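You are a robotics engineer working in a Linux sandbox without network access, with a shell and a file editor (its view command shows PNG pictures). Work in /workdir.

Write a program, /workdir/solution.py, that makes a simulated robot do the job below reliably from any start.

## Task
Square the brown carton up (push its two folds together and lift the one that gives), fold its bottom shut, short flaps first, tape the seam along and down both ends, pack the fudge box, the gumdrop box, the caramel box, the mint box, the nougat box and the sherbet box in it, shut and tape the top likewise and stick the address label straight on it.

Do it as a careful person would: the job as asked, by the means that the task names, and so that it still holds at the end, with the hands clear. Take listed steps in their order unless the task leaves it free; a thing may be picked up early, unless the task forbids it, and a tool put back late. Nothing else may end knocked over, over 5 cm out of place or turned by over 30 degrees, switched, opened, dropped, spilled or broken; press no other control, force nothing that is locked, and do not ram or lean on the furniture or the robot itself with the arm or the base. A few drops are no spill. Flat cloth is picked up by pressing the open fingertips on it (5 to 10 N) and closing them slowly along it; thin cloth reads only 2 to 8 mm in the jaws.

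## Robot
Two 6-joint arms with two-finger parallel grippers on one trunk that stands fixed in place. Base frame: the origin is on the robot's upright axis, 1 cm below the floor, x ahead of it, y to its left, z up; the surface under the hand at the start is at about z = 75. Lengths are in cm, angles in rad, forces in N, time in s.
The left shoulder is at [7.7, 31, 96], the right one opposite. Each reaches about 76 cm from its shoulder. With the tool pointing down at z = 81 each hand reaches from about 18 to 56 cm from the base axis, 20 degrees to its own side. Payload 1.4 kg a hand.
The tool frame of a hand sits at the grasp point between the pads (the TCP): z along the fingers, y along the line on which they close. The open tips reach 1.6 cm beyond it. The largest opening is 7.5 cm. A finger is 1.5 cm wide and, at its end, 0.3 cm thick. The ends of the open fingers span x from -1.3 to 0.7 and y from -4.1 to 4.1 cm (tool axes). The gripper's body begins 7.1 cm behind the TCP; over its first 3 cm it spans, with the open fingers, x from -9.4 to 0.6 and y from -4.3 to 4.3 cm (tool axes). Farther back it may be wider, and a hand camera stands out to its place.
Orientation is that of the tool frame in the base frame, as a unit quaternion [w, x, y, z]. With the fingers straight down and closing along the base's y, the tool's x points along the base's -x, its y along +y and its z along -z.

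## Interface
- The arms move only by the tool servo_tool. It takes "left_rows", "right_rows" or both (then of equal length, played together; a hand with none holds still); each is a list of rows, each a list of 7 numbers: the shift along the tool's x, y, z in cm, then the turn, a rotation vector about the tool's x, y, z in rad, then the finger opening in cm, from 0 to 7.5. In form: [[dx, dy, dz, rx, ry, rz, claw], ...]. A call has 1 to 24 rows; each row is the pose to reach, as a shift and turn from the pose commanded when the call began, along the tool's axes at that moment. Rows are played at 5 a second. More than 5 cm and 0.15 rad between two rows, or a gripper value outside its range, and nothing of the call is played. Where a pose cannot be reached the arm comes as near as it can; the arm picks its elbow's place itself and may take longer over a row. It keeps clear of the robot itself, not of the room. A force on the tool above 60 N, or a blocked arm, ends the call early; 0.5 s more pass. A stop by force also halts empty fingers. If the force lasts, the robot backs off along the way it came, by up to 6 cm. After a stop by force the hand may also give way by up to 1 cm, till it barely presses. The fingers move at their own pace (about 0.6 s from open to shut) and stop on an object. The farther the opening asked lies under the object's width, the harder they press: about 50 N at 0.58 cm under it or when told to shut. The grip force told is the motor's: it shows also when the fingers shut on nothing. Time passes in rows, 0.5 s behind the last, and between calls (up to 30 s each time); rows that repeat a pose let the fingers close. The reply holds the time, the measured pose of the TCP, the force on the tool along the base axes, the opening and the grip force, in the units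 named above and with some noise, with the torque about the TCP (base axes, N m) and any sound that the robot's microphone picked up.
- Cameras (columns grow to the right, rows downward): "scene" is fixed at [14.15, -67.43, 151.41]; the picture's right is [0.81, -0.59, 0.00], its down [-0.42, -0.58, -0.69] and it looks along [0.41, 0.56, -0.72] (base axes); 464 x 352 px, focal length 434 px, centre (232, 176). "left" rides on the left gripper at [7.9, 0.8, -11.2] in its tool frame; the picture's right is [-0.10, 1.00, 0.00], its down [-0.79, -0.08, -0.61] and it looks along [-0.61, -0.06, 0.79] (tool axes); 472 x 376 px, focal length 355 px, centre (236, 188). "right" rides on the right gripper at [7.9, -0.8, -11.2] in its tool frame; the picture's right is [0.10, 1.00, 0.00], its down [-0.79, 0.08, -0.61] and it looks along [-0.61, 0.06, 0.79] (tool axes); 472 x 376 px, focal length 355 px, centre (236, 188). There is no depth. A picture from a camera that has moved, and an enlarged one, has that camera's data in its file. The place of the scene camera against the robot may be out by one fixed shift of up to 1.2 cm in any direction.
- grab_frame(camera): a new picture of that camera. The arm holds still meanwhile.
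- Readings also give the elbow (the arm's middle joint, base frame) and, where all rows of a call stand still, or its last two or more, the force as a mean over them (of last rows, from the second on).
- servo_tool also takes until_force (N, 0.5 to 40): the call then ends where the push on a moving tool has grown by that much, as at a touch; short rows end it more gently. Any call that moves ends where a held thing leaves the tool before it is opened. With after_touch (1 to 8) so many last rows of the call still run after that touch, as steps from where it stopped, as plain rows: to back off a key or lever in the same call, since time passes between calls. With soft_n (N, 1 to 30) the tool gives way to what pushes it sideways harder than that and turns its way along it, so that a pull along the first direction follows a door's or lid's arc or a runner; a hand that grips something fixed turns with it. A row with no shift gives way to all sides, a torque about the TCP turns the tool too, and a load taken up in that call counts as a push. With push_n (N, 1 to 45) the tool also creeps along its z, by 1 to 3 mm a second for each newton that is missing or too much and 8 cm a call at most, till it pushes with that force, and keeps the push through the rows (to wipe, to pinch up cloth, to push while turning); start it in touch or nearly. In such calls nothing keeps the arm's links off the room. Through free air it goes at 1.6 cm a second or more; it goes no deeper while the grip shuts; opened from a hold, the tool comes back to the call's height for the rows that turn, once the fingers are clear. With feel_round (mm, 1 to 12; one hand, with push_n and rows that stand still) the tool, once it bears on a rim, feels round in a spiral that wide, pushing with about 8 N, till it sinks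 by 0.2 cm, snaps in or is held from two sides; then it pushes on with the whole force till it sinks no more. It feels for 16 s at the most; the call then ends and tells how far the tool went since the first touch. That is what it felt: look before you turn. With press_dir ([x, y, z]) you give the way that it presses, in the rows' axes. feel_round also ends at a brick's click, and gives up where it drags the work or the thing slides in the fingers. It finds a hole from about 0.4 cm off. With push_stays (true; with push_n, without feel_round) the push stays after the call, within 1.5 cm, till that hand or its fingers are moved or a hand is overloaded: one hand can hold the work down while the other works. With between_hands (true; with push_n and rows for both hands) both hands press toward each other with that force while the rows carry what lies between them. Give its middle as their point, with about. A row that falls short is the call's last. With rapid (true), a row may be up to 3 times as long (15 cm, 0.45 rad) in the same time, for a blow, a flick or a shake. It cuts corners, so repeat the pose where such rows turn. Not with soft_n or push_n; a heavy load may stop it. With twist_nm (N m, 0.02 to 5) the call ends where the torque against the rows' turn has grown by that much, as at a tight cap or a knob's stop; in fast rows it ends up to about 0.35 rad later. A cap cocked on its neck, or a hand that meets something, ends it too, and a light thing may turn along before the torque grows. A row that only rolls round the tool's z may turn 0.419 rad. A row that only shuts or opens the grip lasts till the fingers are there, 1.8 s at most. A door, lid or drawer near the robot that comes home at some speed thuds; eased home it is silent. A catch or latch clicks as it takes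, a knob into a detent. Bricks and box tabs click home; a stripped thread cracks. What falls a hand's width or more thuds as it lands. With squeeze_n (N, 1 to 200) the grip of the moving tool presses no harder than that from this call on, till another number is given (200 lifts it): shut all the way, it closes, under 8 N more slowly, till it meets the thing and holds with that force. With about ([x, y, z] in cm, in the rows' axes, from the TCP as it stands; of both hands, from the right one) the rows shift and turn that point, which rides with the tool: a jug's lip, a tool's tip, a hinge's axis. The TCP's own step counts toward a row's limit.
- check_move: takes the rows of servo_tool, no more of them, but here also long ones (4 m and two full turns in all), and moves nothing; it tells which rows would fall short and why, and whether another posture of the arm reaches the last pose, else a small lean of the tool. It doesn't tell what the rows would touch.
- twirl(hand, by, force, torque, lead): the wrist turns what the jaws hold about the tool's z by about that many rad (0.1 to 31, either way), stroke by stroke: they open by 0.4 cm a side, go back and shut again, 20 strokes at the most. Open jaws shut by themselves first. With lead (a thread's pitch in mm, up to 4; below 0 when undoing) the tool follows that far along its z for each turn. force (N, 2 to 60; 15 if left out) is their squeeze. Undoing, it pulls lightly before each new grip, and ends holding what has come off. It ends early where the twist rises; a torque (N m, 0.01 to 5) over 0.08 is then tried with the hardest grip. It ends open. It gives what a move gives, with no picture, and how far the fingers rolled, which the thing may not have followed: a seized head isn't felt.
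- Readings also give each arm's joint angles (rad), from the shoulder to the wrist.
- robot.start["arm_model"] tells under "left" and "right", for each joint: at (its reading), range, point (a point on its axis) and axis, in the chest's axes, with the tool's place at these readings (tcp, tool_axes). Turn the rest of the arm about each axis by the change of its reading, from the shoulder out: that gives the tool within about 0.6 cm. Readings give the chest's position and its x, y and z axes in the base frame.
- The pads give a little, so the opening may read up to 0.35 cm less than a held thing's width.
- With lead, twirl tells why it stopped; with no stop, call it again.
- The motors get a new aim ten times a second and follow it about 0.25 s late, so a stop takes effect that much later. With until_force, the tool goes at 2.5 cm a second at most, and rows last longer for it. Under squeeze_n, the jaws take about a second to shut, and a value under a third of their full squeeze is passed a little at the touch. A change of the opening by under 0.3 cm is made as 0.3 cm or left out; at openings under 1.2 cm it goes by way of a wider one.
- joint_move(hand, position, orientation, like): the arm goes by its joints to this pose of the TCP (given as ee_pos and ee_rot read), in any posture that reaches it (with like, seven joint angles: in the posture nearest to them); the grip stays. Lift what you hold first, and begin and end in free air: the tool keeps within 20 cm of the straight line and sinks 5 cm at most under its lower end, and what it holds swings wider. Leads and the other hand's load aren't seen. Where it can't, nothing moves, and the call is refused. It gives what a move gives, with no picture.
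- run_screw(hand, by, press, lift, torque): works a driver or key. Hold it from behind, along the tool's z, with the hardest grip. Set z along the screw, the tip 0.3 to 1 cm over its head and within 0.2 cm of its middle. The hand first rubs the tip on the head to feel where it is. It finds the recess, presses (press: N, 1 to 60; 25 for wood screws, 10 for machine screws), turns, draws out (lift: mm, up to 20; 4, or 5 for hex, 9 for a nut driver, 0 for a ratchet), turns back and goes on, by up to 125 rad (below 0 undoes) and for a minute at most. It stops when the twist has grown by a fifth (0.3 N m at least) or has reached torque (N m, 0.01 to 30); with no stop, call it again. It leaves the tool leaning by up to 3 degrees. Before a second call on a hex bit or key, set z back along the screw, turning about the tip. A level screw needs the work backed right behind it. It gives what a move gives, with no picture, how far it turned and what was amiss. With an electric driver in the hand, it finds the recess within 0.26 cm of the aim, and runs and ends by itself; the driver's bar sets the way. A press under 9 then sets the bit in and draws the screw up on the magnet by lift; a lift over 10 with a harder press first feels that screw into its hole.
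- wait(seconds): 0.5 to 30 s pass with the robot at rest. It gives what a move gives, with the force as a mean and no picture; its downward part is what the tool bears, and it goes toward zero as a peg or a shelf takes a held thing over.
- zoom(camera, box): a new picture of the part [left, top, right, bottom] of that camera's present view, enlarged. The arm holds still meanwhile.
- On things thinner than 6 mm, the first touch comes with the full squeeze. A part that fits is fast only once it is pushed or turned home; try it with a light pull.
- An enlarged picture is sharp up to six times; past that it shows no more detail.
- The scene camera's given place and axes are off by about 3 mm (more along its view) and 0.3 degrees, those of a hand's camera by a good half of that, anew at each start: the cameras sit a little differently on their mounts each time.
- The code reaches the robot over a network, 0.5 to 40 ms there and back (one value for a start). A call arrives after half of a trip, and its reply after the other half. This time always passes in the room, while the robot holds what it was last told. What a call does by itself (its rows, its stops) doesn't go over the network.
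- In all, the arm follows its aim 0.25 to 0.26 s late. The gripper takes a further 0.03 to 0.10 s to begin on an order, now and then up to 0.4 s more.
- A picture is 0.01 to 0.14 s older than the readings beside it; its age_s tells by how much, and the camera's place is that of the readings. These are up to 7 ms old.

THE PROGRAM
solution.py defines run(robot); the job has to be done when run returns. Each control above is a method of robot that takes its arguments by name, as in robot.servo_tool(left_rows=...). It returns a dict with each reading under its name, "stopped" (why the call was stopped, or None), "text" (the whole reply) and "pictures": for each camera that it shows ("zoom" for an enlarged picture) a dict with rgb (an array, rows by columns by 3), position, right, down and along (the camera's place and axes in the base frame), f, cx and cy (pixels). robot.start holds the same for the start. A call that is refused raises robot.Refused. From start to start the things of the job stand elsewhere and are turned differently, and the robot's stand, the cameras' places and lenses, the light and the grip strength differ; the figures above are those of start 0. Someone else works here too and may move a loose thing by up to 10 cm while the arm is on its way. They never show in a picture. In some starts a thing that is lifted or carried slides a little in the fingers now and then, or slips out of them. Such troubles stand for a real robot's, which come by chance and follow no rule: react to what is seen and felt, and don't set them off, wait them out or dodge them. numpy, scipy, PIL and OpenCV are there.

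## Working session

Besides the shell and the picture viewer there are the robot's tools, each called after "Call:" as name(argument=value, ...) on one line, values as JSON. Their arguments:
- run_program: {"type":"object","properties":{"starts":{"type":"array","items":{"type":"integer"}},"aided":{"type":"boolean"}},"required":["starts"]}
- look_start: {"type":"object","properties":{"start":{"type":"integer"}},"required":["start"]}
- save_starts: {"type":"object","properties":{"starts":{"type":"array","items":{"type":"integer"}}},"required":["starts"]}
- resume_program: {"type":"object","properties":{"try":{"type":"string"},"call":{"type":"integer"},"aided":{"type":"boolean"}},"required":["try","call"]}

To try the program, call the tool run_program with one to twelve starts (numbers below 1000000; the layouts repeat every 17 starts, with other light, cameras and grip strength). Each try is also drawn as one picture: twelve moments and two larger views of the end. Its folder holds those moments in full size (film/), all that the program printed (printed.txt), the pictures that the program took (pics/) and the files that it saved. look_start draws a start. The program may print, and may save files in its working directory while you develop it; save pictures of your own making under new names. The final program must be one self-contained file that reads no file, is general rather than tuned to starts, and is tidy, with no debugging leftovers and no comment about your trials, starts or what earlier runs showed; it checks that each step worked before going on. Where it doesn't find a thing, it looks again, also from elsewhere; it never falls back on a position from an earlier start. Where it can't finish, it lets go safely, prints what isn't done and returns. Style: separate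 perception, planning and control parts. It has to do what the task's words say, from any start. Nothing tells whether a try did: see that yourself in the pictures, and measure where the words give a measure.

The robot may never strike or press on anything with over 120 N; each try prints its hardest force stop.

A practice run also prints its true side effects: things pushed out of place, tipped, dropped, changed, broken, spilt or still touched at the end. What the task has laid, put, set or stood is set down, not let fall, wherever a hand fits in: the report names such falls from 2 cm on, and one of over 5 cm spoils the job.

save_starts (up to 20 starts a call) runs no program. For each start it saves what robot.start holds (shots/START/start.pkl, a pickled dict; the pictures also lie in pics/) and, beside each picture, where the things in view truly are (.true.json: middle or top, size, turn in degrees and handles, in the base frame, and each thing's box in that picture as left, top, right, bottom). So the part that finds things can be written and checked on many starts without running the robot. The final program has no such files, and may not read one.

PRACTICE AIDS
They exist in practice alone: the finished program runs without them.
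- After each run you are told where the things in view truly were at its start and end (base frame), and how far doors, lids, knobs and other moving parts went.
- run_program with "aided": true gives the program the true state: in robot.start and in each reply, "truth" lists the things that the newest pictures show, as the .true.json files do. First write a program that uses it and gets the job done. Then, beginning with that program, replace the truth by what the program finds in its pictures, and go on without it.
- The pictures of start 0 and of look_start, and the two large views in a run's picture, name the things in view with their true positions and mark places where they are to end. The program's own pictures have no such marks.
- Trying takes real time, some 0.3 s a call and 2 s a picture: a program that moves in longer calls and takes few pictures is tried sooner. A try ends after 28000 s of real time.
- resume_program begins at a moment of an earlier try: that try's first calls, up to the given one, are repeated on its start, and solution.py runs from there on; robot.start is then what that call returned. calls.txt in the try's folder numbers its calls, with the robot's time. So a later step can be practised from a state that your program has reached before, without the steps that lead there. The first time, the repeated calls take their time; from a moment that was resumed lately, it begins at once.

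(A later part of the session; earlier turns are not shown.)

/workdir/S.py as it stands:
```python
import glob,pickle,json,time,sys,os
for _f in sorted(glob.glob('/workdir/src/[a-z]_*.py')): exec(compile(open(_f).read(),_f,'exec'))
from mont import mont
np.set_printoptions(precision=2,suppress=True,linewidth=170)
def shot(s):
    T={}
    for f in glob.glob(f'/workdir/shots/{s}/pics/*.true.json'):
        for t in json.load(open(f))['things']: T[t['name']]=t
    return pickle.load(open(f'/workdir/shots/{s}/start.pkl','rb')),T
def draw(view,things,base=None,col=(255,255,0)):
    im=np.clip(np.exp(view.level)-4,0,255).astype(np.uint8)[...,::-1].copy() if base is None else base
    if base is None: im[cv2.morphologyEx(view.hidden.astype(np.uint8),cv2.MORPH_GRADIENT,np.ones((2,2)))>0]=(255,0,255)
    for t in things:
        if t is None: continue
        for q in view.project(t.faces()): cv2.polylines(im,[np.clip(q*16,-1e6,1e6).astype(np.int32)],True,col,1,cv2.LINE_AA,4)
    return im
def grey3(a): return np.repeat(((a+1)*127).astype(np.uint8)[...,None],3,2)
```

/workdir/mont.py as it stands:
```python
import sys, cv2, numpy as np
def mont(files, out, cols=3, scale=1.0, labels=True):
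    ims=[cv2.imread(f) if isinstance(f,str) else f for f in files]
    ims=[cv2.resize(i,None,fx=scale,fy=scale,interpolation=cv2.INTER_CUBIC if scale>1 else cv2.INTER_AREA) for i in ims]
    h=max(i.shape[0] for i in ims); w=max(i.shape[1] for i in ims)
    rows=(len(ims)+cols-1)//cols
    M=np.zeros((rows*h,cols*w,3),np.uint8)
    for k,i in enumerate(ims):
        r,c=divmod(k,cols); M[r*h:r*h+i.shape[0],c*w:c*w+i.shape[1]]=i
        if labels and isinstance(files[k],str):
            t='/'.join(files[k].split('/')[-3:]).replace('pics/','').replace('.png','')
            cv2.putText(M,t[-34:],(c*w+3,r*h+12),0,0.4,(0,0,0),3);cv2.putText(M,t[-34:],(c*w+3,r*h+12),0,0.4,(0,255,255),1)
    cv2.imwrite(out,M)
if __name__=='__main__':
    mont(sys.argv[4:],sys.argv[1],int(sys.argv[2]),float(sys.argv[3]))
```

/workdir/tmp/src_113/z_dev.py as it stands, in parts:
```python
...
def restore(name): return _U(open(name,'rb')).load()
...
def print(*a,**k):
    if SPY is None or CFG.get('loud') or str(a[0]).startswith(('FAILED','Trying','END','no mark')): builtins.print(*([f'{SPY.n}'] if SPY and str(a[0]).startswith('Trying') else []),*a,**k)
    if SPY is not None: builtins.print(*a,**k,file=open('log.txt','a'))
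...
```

View /workdir/tmp/m.png

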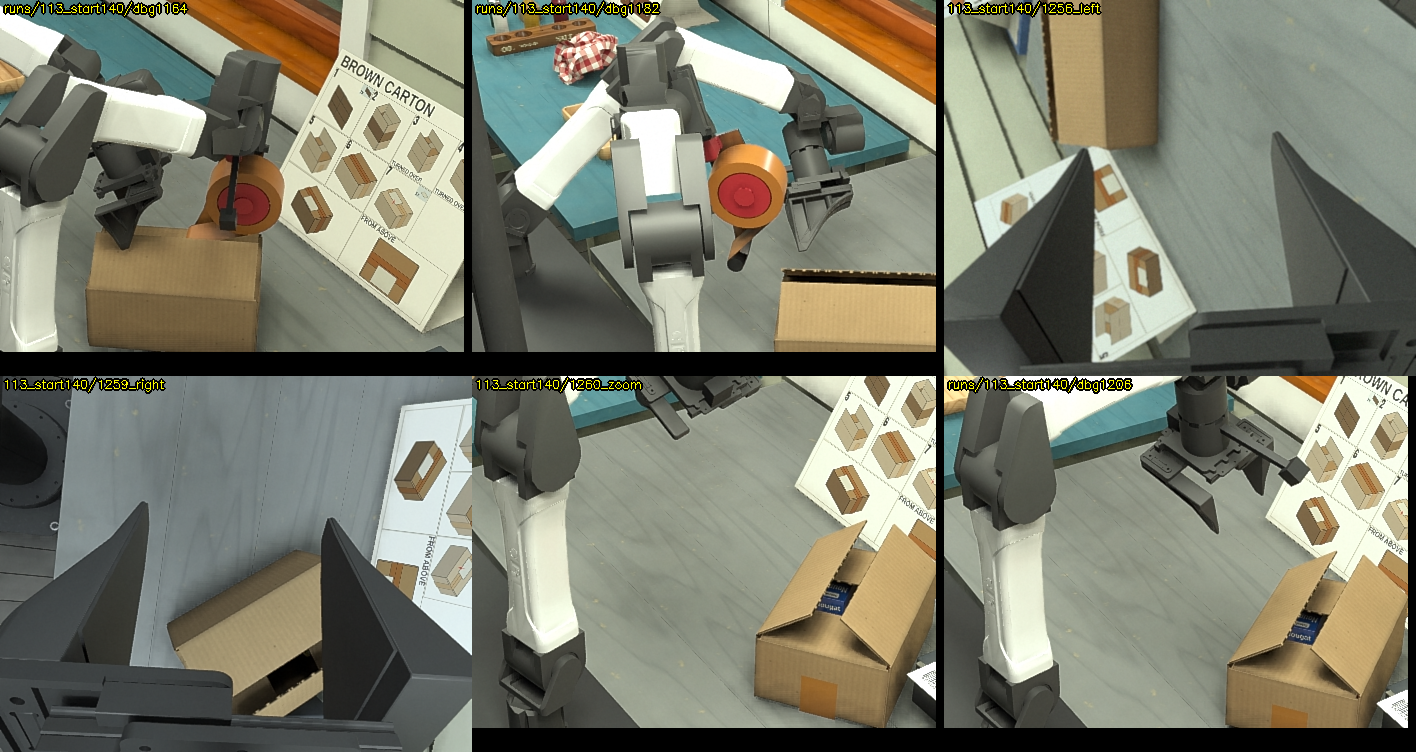

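```bash
cd /workdir && python -c "
import cv2,numpy as np
d='runs/113_start140/'
a=cv2.imread(d+'dbg1164.png')[170:300,130:300]; b=cv2.imread(d+'dbg0613.png')[170:300,130:300]; c=cv2.imread(d+'dbg1149.png'); e=cv2.imread(d+'dbg0599.png')
r=lambda i:cv2.resize(i,(680,520),interpolation=cv2.INTER_CUBIC)
cv2.imwrite('tmp/m.png',np.vstack([np.hstack([r(a),r(b)]),np.hstack([r(c),r(e)])]))"; sed -n '/^#6/,/^#7/p' runs/113_start140/log.txt | grep -v "let_go\|draw_back\|sync" | cut -c1-200
```

```text
#6 fold the long  @583 7s
   591 . take_gun:14 | r tip 29.6 -50.5 5.4 lag 0.0 -0.0 0.1 F 0 1 2 g7.5/0
   593 . take_gun:17 | r tip 29.5 -50.5 0.5 lag 0.1 0.0 0.1 F 1 0 1 g7.5/0
   595 . take_gun:21 | r tip 29.5 -50.4 10.4 lag 1.0 0.8 1.9 F -0 1 -5 g2.2/57
   598 gun slide 0.9
   599 start gun centre [0.7 0.2 0.1] handle [ 6.7  0.3 -0.1] roller [18.  -0.  -5.8]  T(41.8,-6.0,-41) t0 c88 bb54 fb53 rb97
   601 . hold_down:5 | l tip -6.0 -0.0 25.1 lag 0.0 0.0 0.3 F 4 -1 2 g7.5/0
   602 . hold_down:8 | l tip -6.1 0.0 18.6 lag -5.0 0.3 -5.6 F 1 1 16 g7.4/0
      603 [15.7 -5.7 98. ] [15.5 -0.1 -5.8]
      604 [14.7 -5.7 98. ] [14.5  0.1 -5.7]
      605 [13.7 -5.7 98.  -5.5] [12.6 -0.1 -5.7]
      606 [13.7 -0.5 98.  -5.5 -1. ] [12.5 -0.1 -0.4]
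      607 [13.7  1.2 98.  -2.5 -1. ] [11.2 -0.5  1.6]
      608 [10.9  1.2 98.  -0.7 12.5] [ 9.6 -0.4  1.1]
      609 [ 6.4  1.2 98.  -1.3 12.5] [6.3 0.4 1.2]
      610 [ 2.   1.2 98.  -1.3 12.5] [1.9 0.3 1.1]
   611 . lift_off:4 | l tip -6.3 -0.0 19.1 lag -0.2 0.0 -0.4 F -3 1 -1 g7.5/0
   613 half gun centre [ 0.   0.2 -0. ] handle [ 5.9  0.2 -0.3] roller [1.9 0.3 1.1]  T(41.4,-5.7,-41) t0 c88 bb90 fb90 lb97 rb97
   616 . hold_down:5 | l tip -8.1 7.0 22.1 lag 0.1 -0.2 0.3 F -3 -1 -1 g0.0/43
   617 . hold_down:8 | l tip -8.1 7.1 18.3 lag -1.6 2.4 -7.6 F 0 -0 19 g0.0/44
      618 [-1.5  1.2 85.  -1.  12.5] [-1.7 -0.1  1.1]
      619 [-4.9  1.2 72.  -1.  11.5] [-5.1  0.1  1.1]
      620 [-8.4  1.2 59.  -1.  10.5] [-8.5  0.2  0.9]
      621 [-11.8   1.2  46.   -1.    9.5] [-12.1   0.3   0.8]
      622 [-14.2   1.2  46. ] [-14.   -0.    1.1]
      623 [-14.2  -2.1  46. ] [-14.5   0.2  -2. ]
      624 [-13.7  -2.1  46.    5.5   0.5] [-12.9  -0.7  -2.4]
   [625] heard: rip, snap
      625 [-13.7  -5.1  47.    5.5   1. ] [-12.8  -0.6  -5.3]
      626 [-13.7  -6.1  55.    5.5   0.5] [-13.1  -0.1  -5.8]
      627 [-16.7  -6.1  55. ] [-16.7   0.4  -6.2]
      628 [-17.7   7.   70. ] [-17.6   0.5   7.1]
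   629 . lift_off:4 | l tip -7.9 7.1 19.0 lag 0.0 0.0 -0.7 F 1 1 0 g0.0/44
   631 end gun centre [ 0.2 -0.  -0.2] handle [ 6.2 -0.1 -0.4] roller [-17.7   0.5   7.1]  T(42.9,-5.6,-33) t0 c88 bb90 fb90 lb97 rb97
   635 . lay_gun:3 | r tip 29.7 -51.2 0.4 lag -0.1 0.2 0.0 F 3 -1 -1 g2.2/57
   637 . lay_gun:6 | r tip 29.4 -50.9 9.4 lag 0.3 -0.0 0.1 F -1 -0 -1 g6.0/0
  644 see(43.0,-5.6,-33) c88 N90 R99 F90 L99 | T(42.9,-5.6,-33) t0 c88 bb90 fb90 lb97 rb97
   tape [14. 14. 14. 51. 50. 52. 54. 54. 50. 46. 47. 42. 39. 38.]
#7 tape the botto @649 5s
```

View /workdir/tmp/m.png

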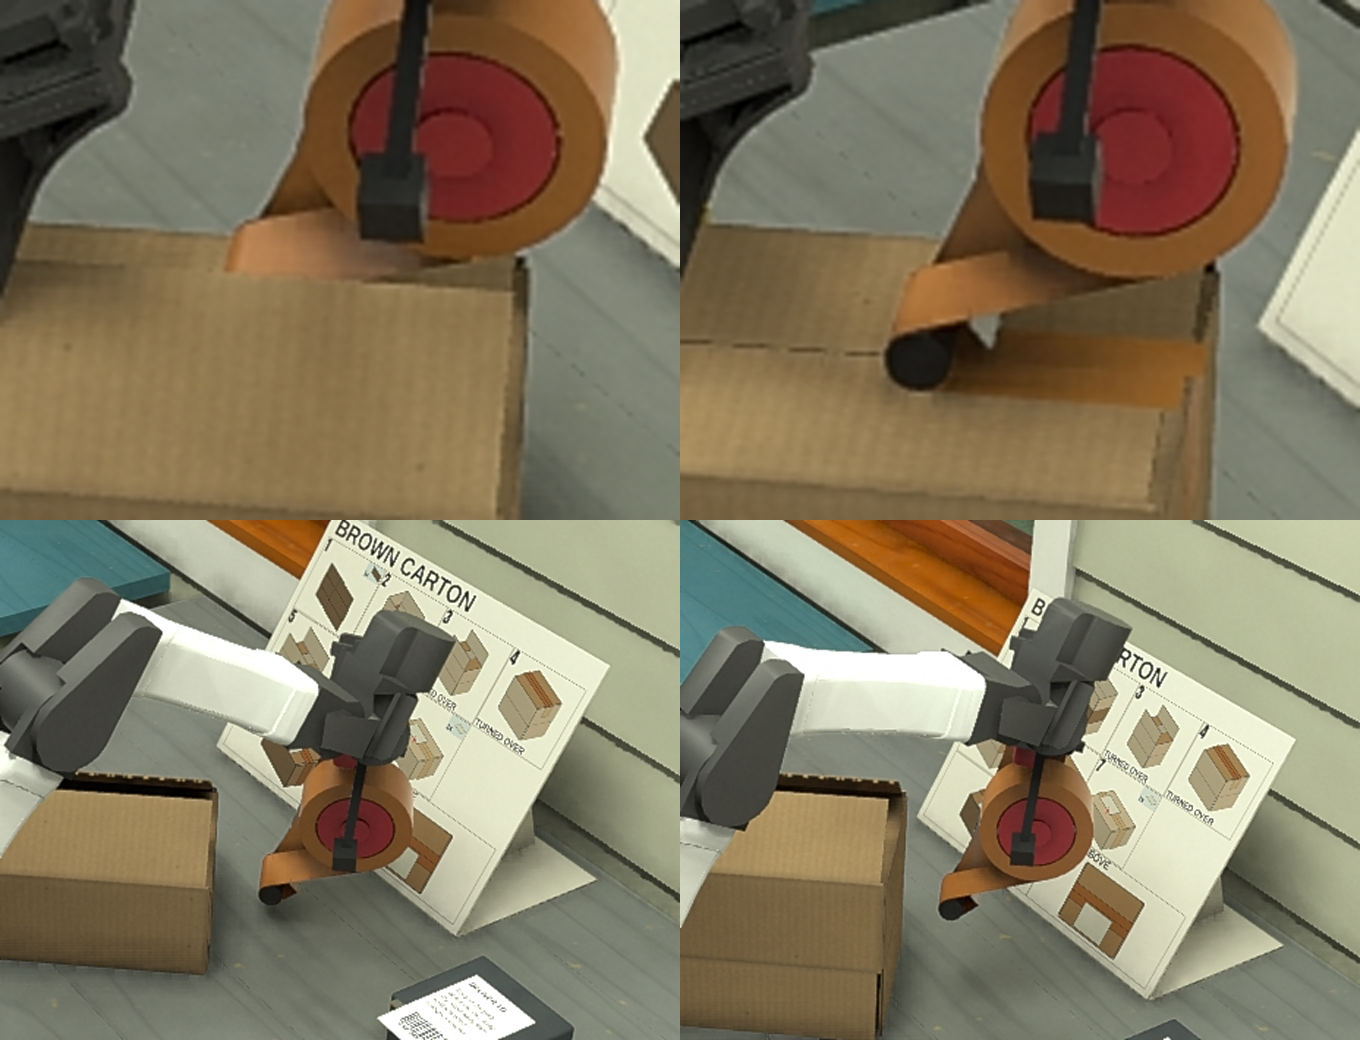

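```bash
cd /workdir && export PYTHONPATH=$PYTHONPATH:.:tmp; ./show plan_seam_hold roller roller_aim; grep -n "see(" runs/113_start140/log.txt | tail -3; python - <<'E'
from S import *
d=restore('runs/113_start140/look1139.pkl'); print(d['r']); print([ (t['name'],t) for t in d['truth'] if 'carton' in t['name']][:1])
E
```

```text
# g_plans.py
def plan_seam_hold(arm, carton, room):
    """The open fingers with one tip on each shut long flap, near the left end."""
    along, pitch, skew, flip = grid([-6, -7.5, -9], np.arange(0, 51, 5), [0, -10, 10, -20, 20], [0, 180])
    tools = fingertip_at(carton.point(along, 0, carton.top), carton.frame @ rot_z(skew) @ rot_y(180 - pitch) @ rot_z(flip))
    comfort = rate_paths(arm, from_above(tools, 7), room, OPEN)
    return tools[best_of(comfort - 0.003 * np.abs(pitch - 25) - 0.004 * np.abs(skew), 'hold the flaps down')]
# j_job.py
    def roller(self):
        """The roller's place in the carton's frame, with heights counted from the shut flaps."""
        carton = self.place.carton
        return apply(inverse(carton.frame) @ self.hands.tool('right') @ inverse(self.grasp), Gun.ROLLER) - carton.top * UP
# j_job.py
    def roller_aim(self, along, up, dip, push=0., press=0.):
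        carton = self.place.carton
        return self.bearing_gun(pose(carton.way(*self.trim)) @ gun_on_seam(carton, along, carton.top + up, dip),
                                carton.way(push, 0, -press))
363:  1097 see(44.4,-5.9,-45) c89 R99 F58 L89 | T(44.1,-6.0,-46) t0 c88 ft53 rt96
370:  1115 see(44.2,-6.5,-40) c90 N26 R99 F58 L89 | T(43.9,-6.6,-40) t0 c89 bt25 ft50 lt91 rt87
377:  1133 see(44.1,-6.5,-40) c90 N53 R99 F55 L89 | T(44.0,-6.7,-40) t0 c89 bt52 ft53 lt91 rt88
Gun(x=np.float64(22.14480684515891), y=np.float64(-68.41582230456709), table=np.float64(75.08963032544439), yaw=np.float64(25.70519691491151), scale=1.0)Traceback (most recent call last):
  File "<stdin>", line 2, in <module>
TypeError: string indices must be integers, not 'str'
```

```bash
cd /workdir && ./show gun_slide Gun take_gun carrying_gun bearing_gun gun_on_seam plan_gun_pick 2>/dev/null; grep -n "self.grasp" src/j_job.py | head -20
```

```text
# i_eyes.py
    def gun_slide(self, grasp):
        """How far the held gun has slid toward the fingertips."""
        view = self.calibration.view(replace(self.shoot('right'), loads=dict.fromkeys(HANDS)))
        view.frame = grasp @ inverse(self.hands.tool('right')) @ view.frame
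        gun, _ = search(Gun(0, 0, -Gun.HALF_WIDTH, 0), dict(x=1.2, y=0.2, table=1.2), [Sighting(view, like_gun(view))])
        return -place_of(gun.own_frame)[2]
# c_things.py
class Gun(Thing):
    """The tape gun on its side. Its own frame is at the handle's end, in the middle of the tape's width."""
    HALF_WIDTH = 2.9
    ROLLER, ROLLER_RADIUS = np.array([29.45, -3.3, 0]), 1.25
    ROLL = np.array([19.2, 2.5, 0])
    WEIGHT, WEIGHT_AT = 4.3, np.array([18.5, 1, 0])
    BALLS = np.array([[1, 0, 0, 1.7], [4, 0, 0, 1.7], [7, 0, 0, 1.7], [21.6, 2.5, 0, 3.4], [16.8, 2.5, 0, 3.4],
                      [19.2, 4.9, 0, 3.4], [19.2, 0, 0, 3.4], [25, -1.5, 0, 3], [28.6, -2, 0, 2.7]])

    own_frame = property(lambda self: self.frame @ shift(z=self.HALF_WIDTH))
    footing = WEIGHT_AT, 6

    def push_spots(self):
        """On both sides of the handle, and round the roll."""
        along, side = grid([1.5, 5.5, 9.5], [90, 270])
        return np.concatenate([shift(along) @ rot_z(side) @ shift(-1.6, 0, 2),
                               pose(self.ROLL) @ rot_z(np.r_[50:100:15, 195:350:15]) @ shift(-5.9, 0, 3.5)])

    def blocks(self):
        return [Block(self.own_frame @ shift(6.2, 0, -0.7), vec(6.2, 1.1, 1.9)),
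                Block(self.own_frame @ shift(19.2, 2.3), vec(5.3, 5.5, 2.9)),
                Block(self.own_frame @ shift(27.5, -1.5), vec(3.2, 3.1, 2.9))]

    def faces(self):
        """The red parts: the handle and the hub of the roll."""
        hub = self.own_frame[..., None, :, :] @ pose(self.ROLL + 2.5 * UP) @ rot_z(np.arange(0, 180, 30))
        return np.concatenate([self.blocks()[0].faces(), apply(hub, rectangle(7.4, 2))], -3)
# j_job.py
    def take_gun(self, hanging, goal):
        hands, place = self.hands, self.place
        hands.grip(right=OPEN)
        self.eyes.look_at_gun()
        if not hanging:
            self.fetch_gun(goal)
        elif not place.gun.is_near(goal, 3, 8):
            self.put_gun(goal)
            self.eyes.look_at_gun()
        gun = place.gun
        hands.grip(right=OPEN)
        self.grasp, pick = ((HANGING_GRASP, gun.own_frame @ HANGING_GRASP) if hanging
                            else plan_gun_grasp(hands.arm['right'], self.room(gun), gun, goal))
        hands.travel('right', shift(z=8) @ pick, self.room())
        hands.move(right=shift(z=5) @ pick)
        if not self.eyes.still_there(self.eyes.view('right'), gun, like_gun):
            raise Trouble('the tape gun has been moved')
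        hands.move(right=pose(place_of(shift(z=5) @ pick - hands.tool('right'))) @ pick, step=1.5)
        hands.grip(right=0)
        if not 1.4 < hands.opening('right') < 2.8:
            raise Trouble('the tape gun is not well in the hand')
        hands.move(right=[self.bearing_gun(shift(z=up) @ pick @ inverse(self.grasp)) for up in (1, 10)], step=1)
        hands.load['right'], self.place.gun = gun_load(self.grasp), None
# j_job.py
    def carrying_gun(self, hanging, goal):
        """Take up the gun, and lay it at the goal afterwards, also after trouble."""
        hands = self.hands
        self.persist(lambda: self.take_gun(hanging, goal))
        try:
            yield
            self.lay_gun(goal)
        except Trouble:
            self.let_go(['left'])
            if hands.load['right'] is not None and hands.holds('right'):
                hands.draw_back('right', 8, UP)
                self.lay_gun(goal)
            elif not self.place.gun:
                hands.load['right'], self.place.gun = None, goal.moved_to(hands.tool('right') @ inverse(self.grasp))
                self.eyes.fallen.append(self.place.gun)
            raise
# j_job.py
    def bearing_gun(self, gun_pose, force=np.zeros(3)):
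        """The pose to aim at so that the sagging arm has the gun here and pushes with its roller."""
        in_tool = inverse(self.grasp)
        return self.hands.arm['right'].exerting(gun_pose @ self.grasp, (Gun.WEIGHT * UP, apply(in_tool, Gun.WEIGHT_AT)),
                                                (force, apply(in_tool, Gun.ROLLER)))
# g_plans.py
def gun_on_seam(carton, along, up, dip):
    """The gun's pose with its roller at this place in the seam's plane; at a dip of 90 it hangs plumb."""
    return carton.frame @ shift(along, 0, up) @ rot_x(90) @ rot_z(-dip) @ pose(-Gun.ROLLER)
274:        in_tool = inverse(self.grasp)
275:        return self.hands.arm['right'].exerting(gun_pose @ self.grasp, (Gun.WEIGHT * UP, apply(in_tool, Gun.WEIGHT_AT)),
299:        self.grasp, pick = ((HANGING_GRASP, gun.own_frame @ HANGING_GRASP) if hanging
309:        hands.move(right=[self.bearing_gun(shift(z=up) @ pick @ inverse(self.grasp)) for up in (1, 10)], step=1)
310:        hands.load['right'], self.place.gun = gun_load(self.grasp), None
315:        hands.move(right=[self.bearing_gun(shift(z=1) @ gun.own_frame), gun.own_frame @ self.grasp], step=1)
318:        hands.move(right=shift(z=9) @ gun.own_frame @ self.grasp)
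334:                hands.load['right'], self.place.gun = None, goal.moved_to(hands.tool('right') @ inverse(self.grasp))
753:        return apply(inverse(carton.frame) @ self.hands.tool('right') @ inverse(self.grasp), Gun.ROLLER) - carton.top * UP
820:            if self.eyes.gun_slide(self.grasp) > most_slide:
```

```bash
cd /workdir && for d in runs/108_* runs/112_* runs/113_*; do grep -h -A1 "gun slide" $d/log.txt | grep -v "^--" | sed 's/T(.*//; s/roller.*//' | tr '\n' ' ' | sed "s/  */ /g; s/ \([0-9]* gun slide\)/\n$(basename $d) \1/g"; done | grep start.*centre | cut -c1-110
```

```text
112_start124 534 gun slide -0.3 535 start gun centre [-0.1 -0.1 0.1] handle [ 5.9 -0. 0.1]
112_start124 1046 gun slide -0.7 1047 start gun centre [0.3 0. 0.2] handle [6.3 0. 0.2] 
112_start126 665 gun slide -1.0 666 start gun centre [ 1. 0.6 -0.4] handle [ 7. 0.8 -0.9]
112_start126 1143 gun slide -0.9 1144 start gun centre [ 0.8 0.5 -0.2] handle [ 6.8 0.6 -0.7] 
112_start128 485 gun slide -0.8 486 start gun centre [ 0.2 -0.1 0.1] handle [ 6.2 -0. 0.1]
112_start128 955 gun slide -0.7 956 start gun centre [0.3 0. 0.2] handle [6.3 0.1 0.3] 
112_start136 455 gun slide -0.5 456 start gun centre [ 0.4 0.1 -0.5] handle [ 6.4 0.1 -0.7]
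112_start136 1133 gun slide 0.1 1134 start gun centre [ 0.3 0.1 -0.5] handle [ 6.3 0.1 -0.6] 
112_start138 430 gun slide -1.1 431 start gun centre [ 0.5 -0. 0.2] handle [6.5 0.1 0.2]
112_start138 998 gun slide -0.8 999 start gun centre [ 0.5 -0.1 0.2] handle [6.4 0.1 0.4] 
112_start139 371 gun slide 0.8 372 start gun centre [ 0.6 0.1 -0.3] handle [ 6.6 0. -0.3]
112_start139 936 gun slide 1.3 937 start gun centre [ 0.1 0.1 -0.2] handle [ 6.1 0.1 -0.3] 
112_start140 548 gun slide 0.9 549 start gun centre [ 0.9 0.2 -0.5] handle [7. 0.3 0.1]
112_start140 668 gun slide -1.7 669 start gun centre [0.7 0.3 0.1] handle [ 6.6 0.4 -0.2]
112_start140 1327 gun slide -1.2 1328 start gun centre [0.6 0.1 0.2] handle [6.6 0.2 0. ] 
113_start120 700 gun slide -0.7 701 start gun centre [0.2 0.2 0.3] handle [6.2 0.2 0.1]
113_start120 1360 gun slide -1.7 1361 start gun centre [0.4 0.3 0.5] handle [6.4 0.3 0.3]
113_start120 1434 gun slide -1.6 1435 start gun centre [0.3 0.3 0.4] handle [6.3 0.4 0.2] 
113_start124 480 gun slide -1.5 481 start gun centre [ 0.3 -0. 0.3] handle [6.3 0.1 0.3]
113_start124 996 gun slide 0.2 997 start gun centre [-0.1 -0.1 0.3] handle [5.9 0. 0.3] 
113_start130 819 gun slide -0.3 820 start gun centre [ 0.2 -1. -0.4] handle [ 6.2 -1.1 -0.5]
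113_start130 1574 gun slide 1.8 1575 start gun centre [-16.3 -4.3 -6.7] handle [ 7. -0.9 -1.8]
113_start130 1662 gun slide 1.8 1663 start gun centre [-16.3 -4.3 -7. ] handle [ 6.7 -0.9 -1.7] 
113_start140 598 gun slide 0.9 599 start gun centre [0.7 0.2 0.1] handle [ 6.7 0.3 -0.1]
113_start140 1148 gun slide 0.8 1149 start gun centre [ 0.8 0.2 -0.8] handle [6.8 0.2 0.3] 
113_start142 581 gun slide -0.3 582 start gun centre [ 0.5 0.3 -0.2] handle [ 6.5 0.3 -0.5]
113_start142 707 gun slide -0.9 708 start gun centre [ 0.2 0.3 -0.5] handle [ 6.2 0.3 -0.7]
113_start142 1269 gun slide -1.0 1270 start gun centre [ 0.5 0.1 -0.3] handle [ 6.5 0.4 -0.5] 
113_start144 653 gun slide -0.7 654 start gun centre [1.1 0.3 0.1] handle [7.1 0.4 0.5]
113_start144 1262 gun slide -0.8 1263 start gun centre [0.3 0.2 0.5] handle [6.3 0.4 0.4] 
113_start145 566 gun slide -1.7 567 start gun centre [ 0.1 -0. 0.2] handle [6.1 0. 0.2] 
113_start146 644 gun slide -1.2 645 start gun centre [0.4 0.4 0.5] handle [6.4 0.5 0.4]
113_start146 1150 gun slide -1.2 1151 start gun centre [0.7 0.3 0.5] handle [6.7 0.4 0.4] 
113_start148 677 gun slide 1.2 678 start gun centre [ 0.3 0.5 -0.4] handle [ 6.3 0.4 -0.7]
113_start148 1160 gun slide -1.0 1161 start gun centre [ 0.3 0.3 -0.5] handle [ 6.3 0.3 -0.7] 
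113_start149 510 gun slide -0.5 511 start gun centre [ 0.8 0.3 -0.2] handle [ 6.7 0.5 -0.2]
113_start149 1043 gun slide -1.2 1044 start gun centre [ 1. 0.2 -0.2] handle [ 6.8 0.4 -0.3] 
```

```bash
cd /workdir && export PYTHONPATH=$PYTHONPATH:.:tmp; grep -n "^HANGING_GRASP\|^TAB\|^FIRST_DIP\|^ASIDE" src/*.py; ./show like_gun; grep -n "gun" src/z_dev.py; ls runs/113_start140/pics | sort -n | grep png | sed -n '/^11[89]/p;/^12[012]/p' | tr '\n' ' '; ls runs/113_start140/pics | sort -n | grep png | grep "^6[0-9][0-9]" | tr '\n' ' '
```

```text
src/b_arm.py:18:ASIDE = {hand: np.array([-1.1 * SIDE[hand], -0.4, 1.8, 1.1, 0, 0]) for hand in HANDS}
src/g_plans.py:10:HANGING_GRASP = shift(10, 0, -0.8) @ rot_y(165) @ rot_z(180)      # the tool in the gun's frame, turned so that the gun can hang
src/g_plans.py:41:TAB = 5.7                           # how far the tape goes down each end
src/g_plans.py:42:FIRST_DIP, LAST_DIP = 98, 46
# e_find.py
def like_gun(view):
    """Where the picture is overexposed, any warm tint may be its red."""
    washed_out = (view.level[..., 0] > GLARE) & (view.tint[..., 0] - view.tint[..., 1] > 0.05)
    return np.maximum(2 * like_hue(view, RED, 0.25, 29), washed_out) - 1
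67:for _n in ('look_at_carton','look_at_box','look_at_gun','look_at_label','look_at_laid_label','look_at_tape'): _logged(_n)
69:    t=SPY.truth.get('brown carton'); c=s.place.carton; JOB.dev['gun0']=SPY.truth.get('red tape gun')
86:    T=SPY.truth; J=JOB; dbg('',40); t=true_carton(SPY.fresh) or true_carton(T); l=T['address label']; g=T.get('red tape gun'); g0=J.dev.get('gun0')
87:    print('END',tc(),'label',np.round(apply(inverse(pose(t[0])@rot_z(t[1])),l['centre']),1),'%.1f'%wrap(l['yaw']+90-t[1],180),l['foot_top_z'],'gun',g0 and (np.subtract(g['centre'],g0['centre']).round(1),g['yaw']-g0['yaw']))
88:def gun_in_hand(tag):
89:    J=JOB; h=J.hands; dbg('',50,h.tool('right')[:3,3]-8*UP); t=SPY.fresh.get('red tape gun')
91:        F=inverse(h.tool('right')@inverse(J.grasp))@J.dev['G']; print('  ',SPY.n,tag,'gun centre',(apply(F,t['centre'])-[15.35,1.69,0]).round(1),'handle',apply(F,t['handles'][0]).round(1),'roller',J.roller().round(1),tc())
101:_around(Taper,'tape_first_half',lambda s:gun_in_hand('start'),lambda s,r:gun_in_hand('half'))
102:_around(Taper,'tape_second_half',None,lambda s,r:gun_in_hand('end'))
104:_around(Eyes,'gun_slide',None,lambda s,r,*a:print('  ',SPY.n,'gun slide %.1f'%r))
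1192_left.png 1195_right.png 1196_zoom.png 1199_right.png 1202_right.png 1203_zoom.png 1206_right.png 1212_right.png 1213_zoom.png 1228_zoom.png 611_left.png 613_right.png 614_zoom.png 630_left.png 633_right.png 634_zoom.png 637_right.png 639_right.png 640_zoom.png 643_right.png 650_right.png 651_zoom.png 665_zoom.png 684_zoom.png 693_left.png 696_right.png 697_zoom.png 698_zoom.png 
```

```bash
cd /workdir && export PYTHONPATH=$PYTHONPATH:.:tmp; cat > tmp/gp.py <<'E'
"""list the right-hand pictures taken with the gun in hand"""
import glob,re,os,json
def held():
    out=[]
    for d in sorted(glob.glob('runs/1[0-9][0-9]_start*')):
        if not os.path.exists(d+'/log.txt'): continue
        L=open(d+'/log.txt').read()
        calls=[l.split() for l in open(d+'/calls.txt')] if os.path.exists(d+'/calls.txt') else []
        pics=sorted(glob.glob(d+'/pics/*.png'),key=lambda f:int(os.path.basename(f).split('_')[0]))
        pics=[p for p in pics if int(os.path.basename(p).split('_')[0])>0]
        shots=[int(c[0]) for c in calls if len(c)>3 and c[0].isdigit() and c[3] in('grab_frame','zoom')]
        for m in re.finditer(r'(\d+) gun slide (\S+)\n.*?centre (\[.*?\]) handle (\[.*?\])',L):
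            n=int(m[1])
            if n in shots and len(shots)==len(pics): out.append((d,n,pics[shots.index(n)],float(m[2]),[float(x) for x in m[3][1:-1].split()],[float(x) for x in m[4][1:-1].split()]))
            else: print('?',d,n,len(shots),len(pics))
    return out
if __name__=='__main__':
    from mont import mont
    H=held(); print(len(H))
    mont([h[2] for h in H if h[0][5:8]=='113'][:20],'tmp/m.png',5,0.65)
E
python tmp/gp.py
```

```text
37
```

View /workdir/tmp/m.png

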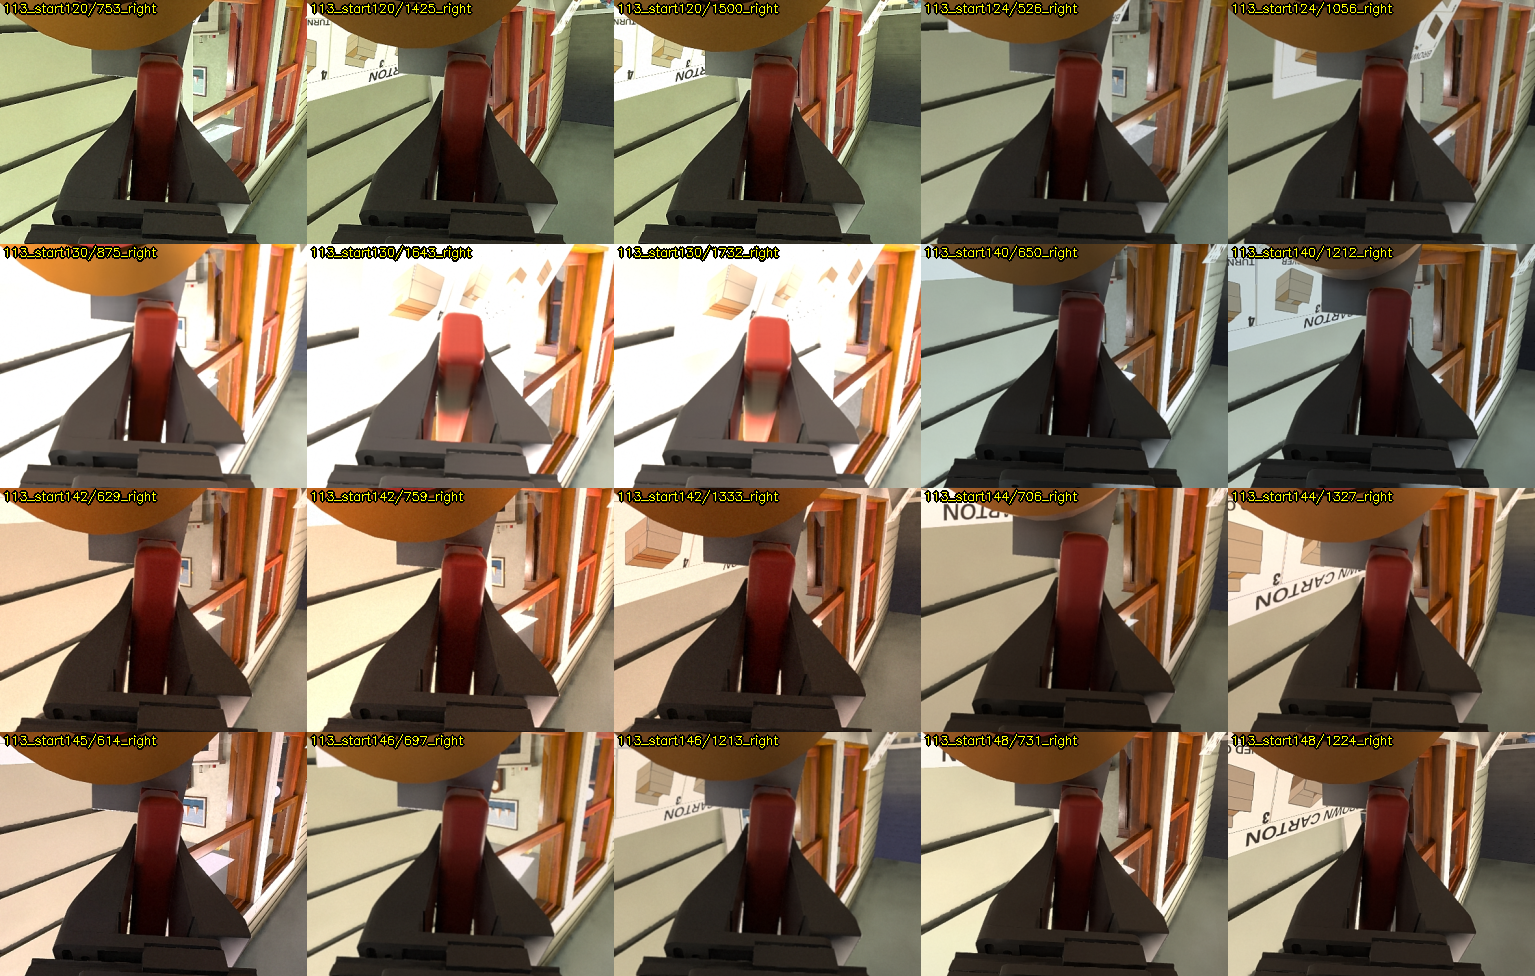

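```bash
cd /workdir && sed -n '/^#2/,$p' runs/113_start143/log.txt | grep -v "let_go\|draw_back\|sync" | cut -c1-200 | tail -62
```

```text
#2 make room for  @251 16s
  256 see(29.4,-24.3,-89) c2  | T(29.3,-24.3,-89) t90 c2 
   259 . slide_flat:17 | l tip -19.2 -0.1 1.3 lag -0.1 0.0 -0.9 F -0 1 7 g7.5/0 | r tip 19.0 0.2 0.9 lag 0.0 0.0 -0.2 F -0 -0 7 g7.5/0
   260 . slide_flat:17 | l tip -16.0 0.4 1.9 lag 1.6 0.4 0.1 F -4 1 2 g7.5/0 | r tip 17.5 0.1 1.0 lag -3.2 -1.0 0.5 F 7 2 3 g7.5/1
   262 . slide_flat:17 | l tip -34.8 12.2 1.7 lag 2.1 0.0 -0.3 F -5 -3 2 g7.5/0 | r tip -2.0 7.1 1.4 lag -2.3 0.0 1.0 F 5 -1 -1 g7.5/1
   263 . slide_flat:19 | l tip -18.8 -0.1 5.0 lag 0.1 0.1 0.3 F -0 0 -1 g7.5/0 | r tip 18.7 -0.1 5.1 lag 0.1 0.1 0.2 F -1 1 -1 g7.5/0
  268 see(38.2,-3.9,-100) c3  | T(38.2,-4.2,-99) t90 c2 
   272 . unfold:9 | l tip -21.5 0.0 0.2 lag 0.1 -0.0 -0.4 F -2 -1 7 g0.0/37 | r tip 22.0 0.0 0.0 lag -0.3 -0.0 -0.3 F 1 -1 7 g0.0/39
   273 . unfold:11 | l tip -21.4 0.1 0.2 lag 1.3 -0.1 -0.8 F -6 3 8 g0.0/37 | r tip 21.7 0.0 -0.0 lag -1.9 0.5 -0.0 F 2 -4 4 g0.0/38
   274 . unfold:11 | l tip -20.7 0.0 0.2 lag 3.2 -0.1 0.0 F -9 -4 6 g0.0/37 | r tip 20.3 0.3 0.1 lag -4.3 1.9 0.7 F 7 -1 1 g0.0/39
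   275 . unfold:15 | l tip -20.7 0.0 0.2 lag 3.2 -0.1 0.0 F -9 -2 3 g0.0/37 | r tip 19.2 -0.7 8.2 lag -5.6 2.1 0.9 F 10 1 -1 g0.0/38
   276 . unfold:15 | l tip -20.6 0.1 0.3 lag 4.4 -0.3 0.5 F -15 3 8 g0.0/37 | r tip 19.1 -0.7 8.3 lag -7.4 2.5 1.3 F 14 -0 2 g0.0/38
   277 . unfold:15 | l tip -20.5 0.0 0.3 lag 5.6 -0.4 1.0 F -13 0 4 g0.0/37 | r tip 18.1 -0.4 8.1 lag -8.3 2.6 2.0 F 11 -1 0 g0.0/38
   278 . unfold:20 | l tip -20.8 0.0 0.3 lag 1.3 -0.1 -0.7 F -2 -3 1 g0.0/37 | r tip 2.3 0.0 14.0 lag -1.9 0.2 -0.5 F 6 -2 2 g0.0/39
   280 . unfold:22 | r tip 13.9 -0.1 12.4 lag -0.1 0.1 0.0 F -4 2 1 g0.0/38
  289 see(38.4,-0.9,-100) c43  | T(38.7,-0.8,-100) t90 c42 
Trying again: there is no way to reach the carton's fold
  298 see(38.4,-1.0,-100) c43  | T(38.7,-0.8,-100) t90 c42 
Trying again: there is no way to reach the carton's fold
  307 see(38.4,-1.0,-100) c43  | T(38.7,-0.8,-100) t90 c42 
Trying again: there is no way to reach the carton's fold
  316 see(38.4,-1.0,-100) c43  | T(38.7,-0.8,-100) t90 c42 
FAILED square the carton up 316 NoWay("there is no way to reach the carton's fold") best_of:1187 < plan_fold_pitch:1458 < fold_pitch:2633 < overbend:2695 < until:2300
   317 end T(38.7,-0.8,-100) t90 c42 
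```

```bash
cd /workdir && grep -n "^class \|    def " src/j_job.py | awk '{printf "%s ", $0} END {print ""}' | sed 's/  */ /g; s/def //g; s/self, //g; s/(self)//g'; ./show square unfold overbend Worker
```

```text
5:class Worker: 8: __init__(robot): 15: room(*without): 18: room_for(hand, *without): 23: give_way(hand, tools): 29: until(done, act, look=lambda: None, tries=3): 45: shape(done, act, tries=3, **spread): 51: persist(act): 57: let_go(which=HANDS): 69: hold_down(hand, tool, force, gap, height): 80: lift_off(hand, height): 88: nudge(hand, goal, tools): 98: survey: 103: clear_hands: 108:class BoxHandler(Worker): 112: room_round(box): 117: take_box(name, hand, pick): 134: carrying_box(name, hand, pick, load): 153: move_box(name, hand, goals, merits): 165: nudge_box(name): 168: drag_box(name): 180: fetch_box(name, busy): 198: packing_room(box): 202: lies_well(name, busy): 208: gather_boxes: 218: packing_area: 222:class Packer(BoxHandler): 225: plan_packing(box, packed): 239: pack_box(name): 259: pack(name): 268:class GunHandler(Worker): 272: bearing_gun(gun_pose, force=np.zeros(3)): 278: fetch_gun(goal): 282: attempt(): 288: take_gun(hanging, goal): 312: lay_gun(gun): 321: carrying_gun(hanging, goal): 338: put_gun(goal): 340: attempt(): 346: ready_gun: 352: return_gun: 356:class Erector(BoxHandler): 359: squeeze_folds(carton, pitches, force, corner=0.): 367: fold_pitch(hand, corners): 372: slide_flat(goal): 393: unfold: 420: overbend: 449: square_up: 456: take_flap(hand, tools): 466: tip_upright(goal): 485: stand_bottom_up: 488: stand_on_bottom: 491: take_between_tips(plan, goal, squeeze): 505: shift_standing(plan, goal, squeeze): 517: bring_toward(spot): 527: set_on_spot(spot): 531: roll_over: 542: lay_on_side: 547:class Folder(Erector): 554: plan_crease(hand, name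, carton, room, angle=CREASE): 562: crease(hand, name, carton=None, angle=CREASE): 573: flare(name, limit): 577: attempt(): 584: spread_flaps: 589: crease_short_flap(name): 593: attempt(): 601: crease_held(hand, name, held, angle): 613: pull_square: 629: plan_push(hand, name, states, rooms, across): 635: push_short_flaps(left, right, across=0., last_room=None): 653: shut_short_flaps: 663: fold_short_bottom_flaps: 668: shut_and_hold_short_flaps: 685: fold_short_top_flaps: 691: press_flap(hand, name): 704: crease_long_flap(name, spot): 711: fold_long_flap(name, spot, press): 713: attempt(): 720: fold_far_flap(spot): 723: press_near_flap: 736: fold_long_bottom_flaps: 740: fold_long_top_flaps: 746:class Taper(GunHandler): 750: roller: 755: roller_aim(along, up, dip, push=0., press=0.): 760: roll(*stations): 765: gun_room(stations): 771: tape_first_half: 795: tape_second_half: 814: lay_strip(spot, most_slide): 826: tape: 834:class Labeller(Worker): 838: take_label(pick): 853: lay_label(goal, put): 868: stick_label: 883: rub_label_on(label): 898: label: 908:class Job(Folder, Packer, Taper, Labeller): 910: steps: 
# j_job.py
    def unfold(self):
        """Push the folds together, lift the right one as it gives, and lead it up until the walls stand."""
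        hands, carton = self.hands, self.place.carton
        corner = carton.corner if carton.corner > 8 else 0
        pitches = {hand: self.fold_pitch(hand, (corner, 45, 90)) for hand in HANDS}
        hands.grip(left=0, right=0)
        for hand in HANDS:
            hands.travel(hand, fold_touch(carton, hand, pitches[hand], corner, 4, 1.5), self.room())
        out = 1.5 if corner else 0.6
        hands.move(**{hand: fold_touch(carton, hand, pitches[hand], corner, -0.25, out) for hand in HANDS}, step=1.2)
        for force in (2, 4 if corner else 8):
            hands.move(**self.squeeze_folds(carton, pitches, force, corner), step=1)
        if not corner:
            corner, spans = 32, []
            for force in range(8, 42, 3):
                hands.move(**self.squeeze_folds(carton, pitches, force, corner), step=1)
                spans.append(norm(hands.fingertip('left') - hands.fingertip('right')) + 0.06 * force)
                if spans[-1] < min(spans[0] - 0.6, carton.length + carton.width + 1):
                    break
        aims = [self.squeeze_folds(carton, pitches, 4, now) for now in np.linspace(corner + 3, 94, 7)]
        hands.move(**{hand: [aim[hand] for aim in aims] for hand in HANDS}, step=1.2)
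        hands.wait(4)
        hands.move(right=[self.squeeze_folds(carton, pitches, 0, now)['right'] for now in (85, 70, 55)], step=1.2)
        self.place.carton = carton.opened_to(50)
        hands.draw_back('left', 5)
        hands.draw_back('right', 5, carton.way(1, 0, 1))
# j_job.py
    def overbend(self):
        """Lean the walls so far over that they spring back to square.

        The left hand keeps the carton from sliding until the right one can do so by pressing down on it.
        """
        hands, carton = self.hands, self.place.carton
        stations = [(carton.corner, 3, STRADDLE_GAP, 3), *((corner, 1.6, STRADDLE_GAP) for corner in np.linspace(carton.corner, 104, 4)),
                    (104, 0, STRADDLE_GAP), *((corner, 0, OPEN) for corner in (104, 114, 124, 136)), (88, 3, OPEN, 3)]
        pitch = plan_fold_pitch(hands.arm['right'], lambda pitch: [fold_straddle(carton, pitch, *station) for station in stations],
                                self.room(carton), OPEN, 5)
        hover, *tools, clear = (fold_straddle(carton, pitch, *station) for station in stations)
        rising, leaning, pitch = tools[:5], tools[5:], self.fold_pitch('left', [104])
        hands.grip(left=0, right=STRADDLE_GAP)
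        hands.travel('left', fold_touch(carton, 'left', pitch, 104, 3, 2.5), self.room())
        hands.move(left=[fold_touch(carton, 'left', pitch, 104, up, 0.3) for up in (1, -0.5)], step=1.2)
        hands.travel('right', hover, self.room())
        self.place.carton = carton.opened_to(104)
        for tool, press in zip(rising, (0, 0, 0, 0, 10)):
            hands.insist(right=hands.pressing('right', tool, carton.way(-3, 0, -press)), step=1)
        hands.gap['right'] = OPEN
        hands.insist(right=hands.pressing('right', leaning[0], carton.way(-1, 0, -12)), step=1)
        hands.draw_back('left', 8, carton.way(-1, 0, 0.7))
        hands.travel('left', ASIDE['left'], self.room())
        hands.move(right=[hands.pressing('right', tool, carton.way(-1, 0, -press)) for tool, press in zip(leaning[1:], (12, 11, 10))],
                   step=0.8)
        hands.wait(7)
        hands.move(right=[*leaning[:0:-1], clear], step=1.2)
        self.place.carton = carton.opened_to(90)
# j_job.py
class Worker:
    """What all steps share: the workplace, the hands and eyes, and ways to try a thing again."""

    def __init__(self, robot):
        self.place = Workplace()
        self.hands = Hands(robot)
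        self.eyes = Eyes(self.hands, self.place)
        self.spot = self.packing_spot = self.top_spot = None
        self.tried = collections.Counter()

    def room(self, *without):
        return room_of(self.place, *without)

    def room_for(self, hand, *without):
        """The room with the other arm in it, if that has to stay where it is."""
        other = OTHER[hand]
        return replace(self.room(*without), balls=self.hands.balls(other) if self.hands.busy(other) else ())

    def give_way(self, hand, tools):
        """Take an idle hand out of the way of the other one's poses."""
        hands = self.hands
        if not hands.busy(hand) and Room(0, balls=hands.balls(hand)).apart(*hands.arm[OTHER[hand]].swept(tools)).min() < 6:
            hands.travel(hand, ASIDE[hand], self.room())

    def until(self, done, act, look=lambda: None, tries=3):
        """Act and look until the check is met; after trouble, let go and begin again from what is then seen."""
        trouble = None
        for _ in range(tries):
            if done():
                return
            try:
                act()
            except Trouble as caught:
                trouble = caught
                print(f'Trying again: {trouble}')
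                self.let_go()
            look()
        if not done():
            raise trouble or Trouble('it did not work in several tries')

    def shape(self, done, act, tries=3, **spread):
        """The same for work on the carton; `spread` tells which of its measures may turn out otherwise."""
        seen = [self.place.carton]
        self.until(lambda: done(self.place.carton), act,
                   lambda: seen.append(self.eyes.look_at_carton(or_else=seen[-1:], **spread)), tries)

    def persist(self, act):
        """The same for an action that checks itself; gives its result."""
        results = []
        self.until(lambda: results, lambda: results.append(act()))
        return results[0]

    def let_go(self, which=HANDS):
        """Stop pushing, open the fingers and draw the hands back. A hand that still carries something keeps it."""
        hands = self.hands
        for hand in which:
            if hands.load[hand] is None:
                with contextlib.suppress(Trouble):
                    hands.move(**{hand: hands.tool(hand)})
                    if hands.opening(hand) > 0.1 or hands.pinching[hand]:
                        hands.grip(**{hand: min(OPEN, hands.opening(hand) + 3)})
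                    hands.draw_back(hand, 6, UP - 2 * hands.tool(hand)[:3, 2])
                hands.pinching[hand] = hands.holding_down[hand] = False

    def hold_down(self, hand, tool, force, gap, height):
        """Come down from the height, and keep pressing at this pose."""
        hands = self.hands
        hands.grip(**{hand: gap})
        hands.travel(hand, shift(z=height) @ tool, self.room())
        hands.move(**{hand: shift(z=height - 0.5) @ tool})
        tool = pose(place_of(tool - hands.tool(hand)) * [1, 1, 0]) @ tool
        hands.holding_down[hand] = True
        hands.move(**{hand: [hands.pressing(hand, shift(z=part * height) @ tool, -share * force * UP)
                             for part, share in ((0.5, 0), (0, 0.4), (0, 1))]}, step=1)

    def lift_off(self, hand, height):
        """Stop holding something down."""
        hands, tool = self.hands, self.hands.tool(hand)
        if hands.holding_down[hand]:
            hands.move(**{hand: tool}, step=2)
            hands.draw_back(hand, height, UP - 0.4 * tool[:3, 2])
            hands.holding_down[hand] = False

    def nudge(self, hand, goal, tools):
        """Push a thing to its goal, as planned; gives that goal."""
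        hands = self.hands
        hands.travel(OTHER[hand], REST[OTHER[hand]], self.room())
        hands.grip(**{hand: 0})
        hands.travel(hand, tools[0], self.room())
        hands.lower(hand, tools[1], [2.5, 0])
        hands.move(**{hand: tools[2:]}, step=0.8)
        return goal

    def survey(self):
        self.eyes.survey()
        self.spot, self.top_spot = (plan_closing_spot(self.hands.arm, self.place, upright) for upright in (False, True))
        self.packing_spot = plan_packing_spot(self.hands.arm, self.place)

    def clear_hands(self):
        for hand in HANDS:
            self.hands.travel(hand, REST[hand], self.room())
```

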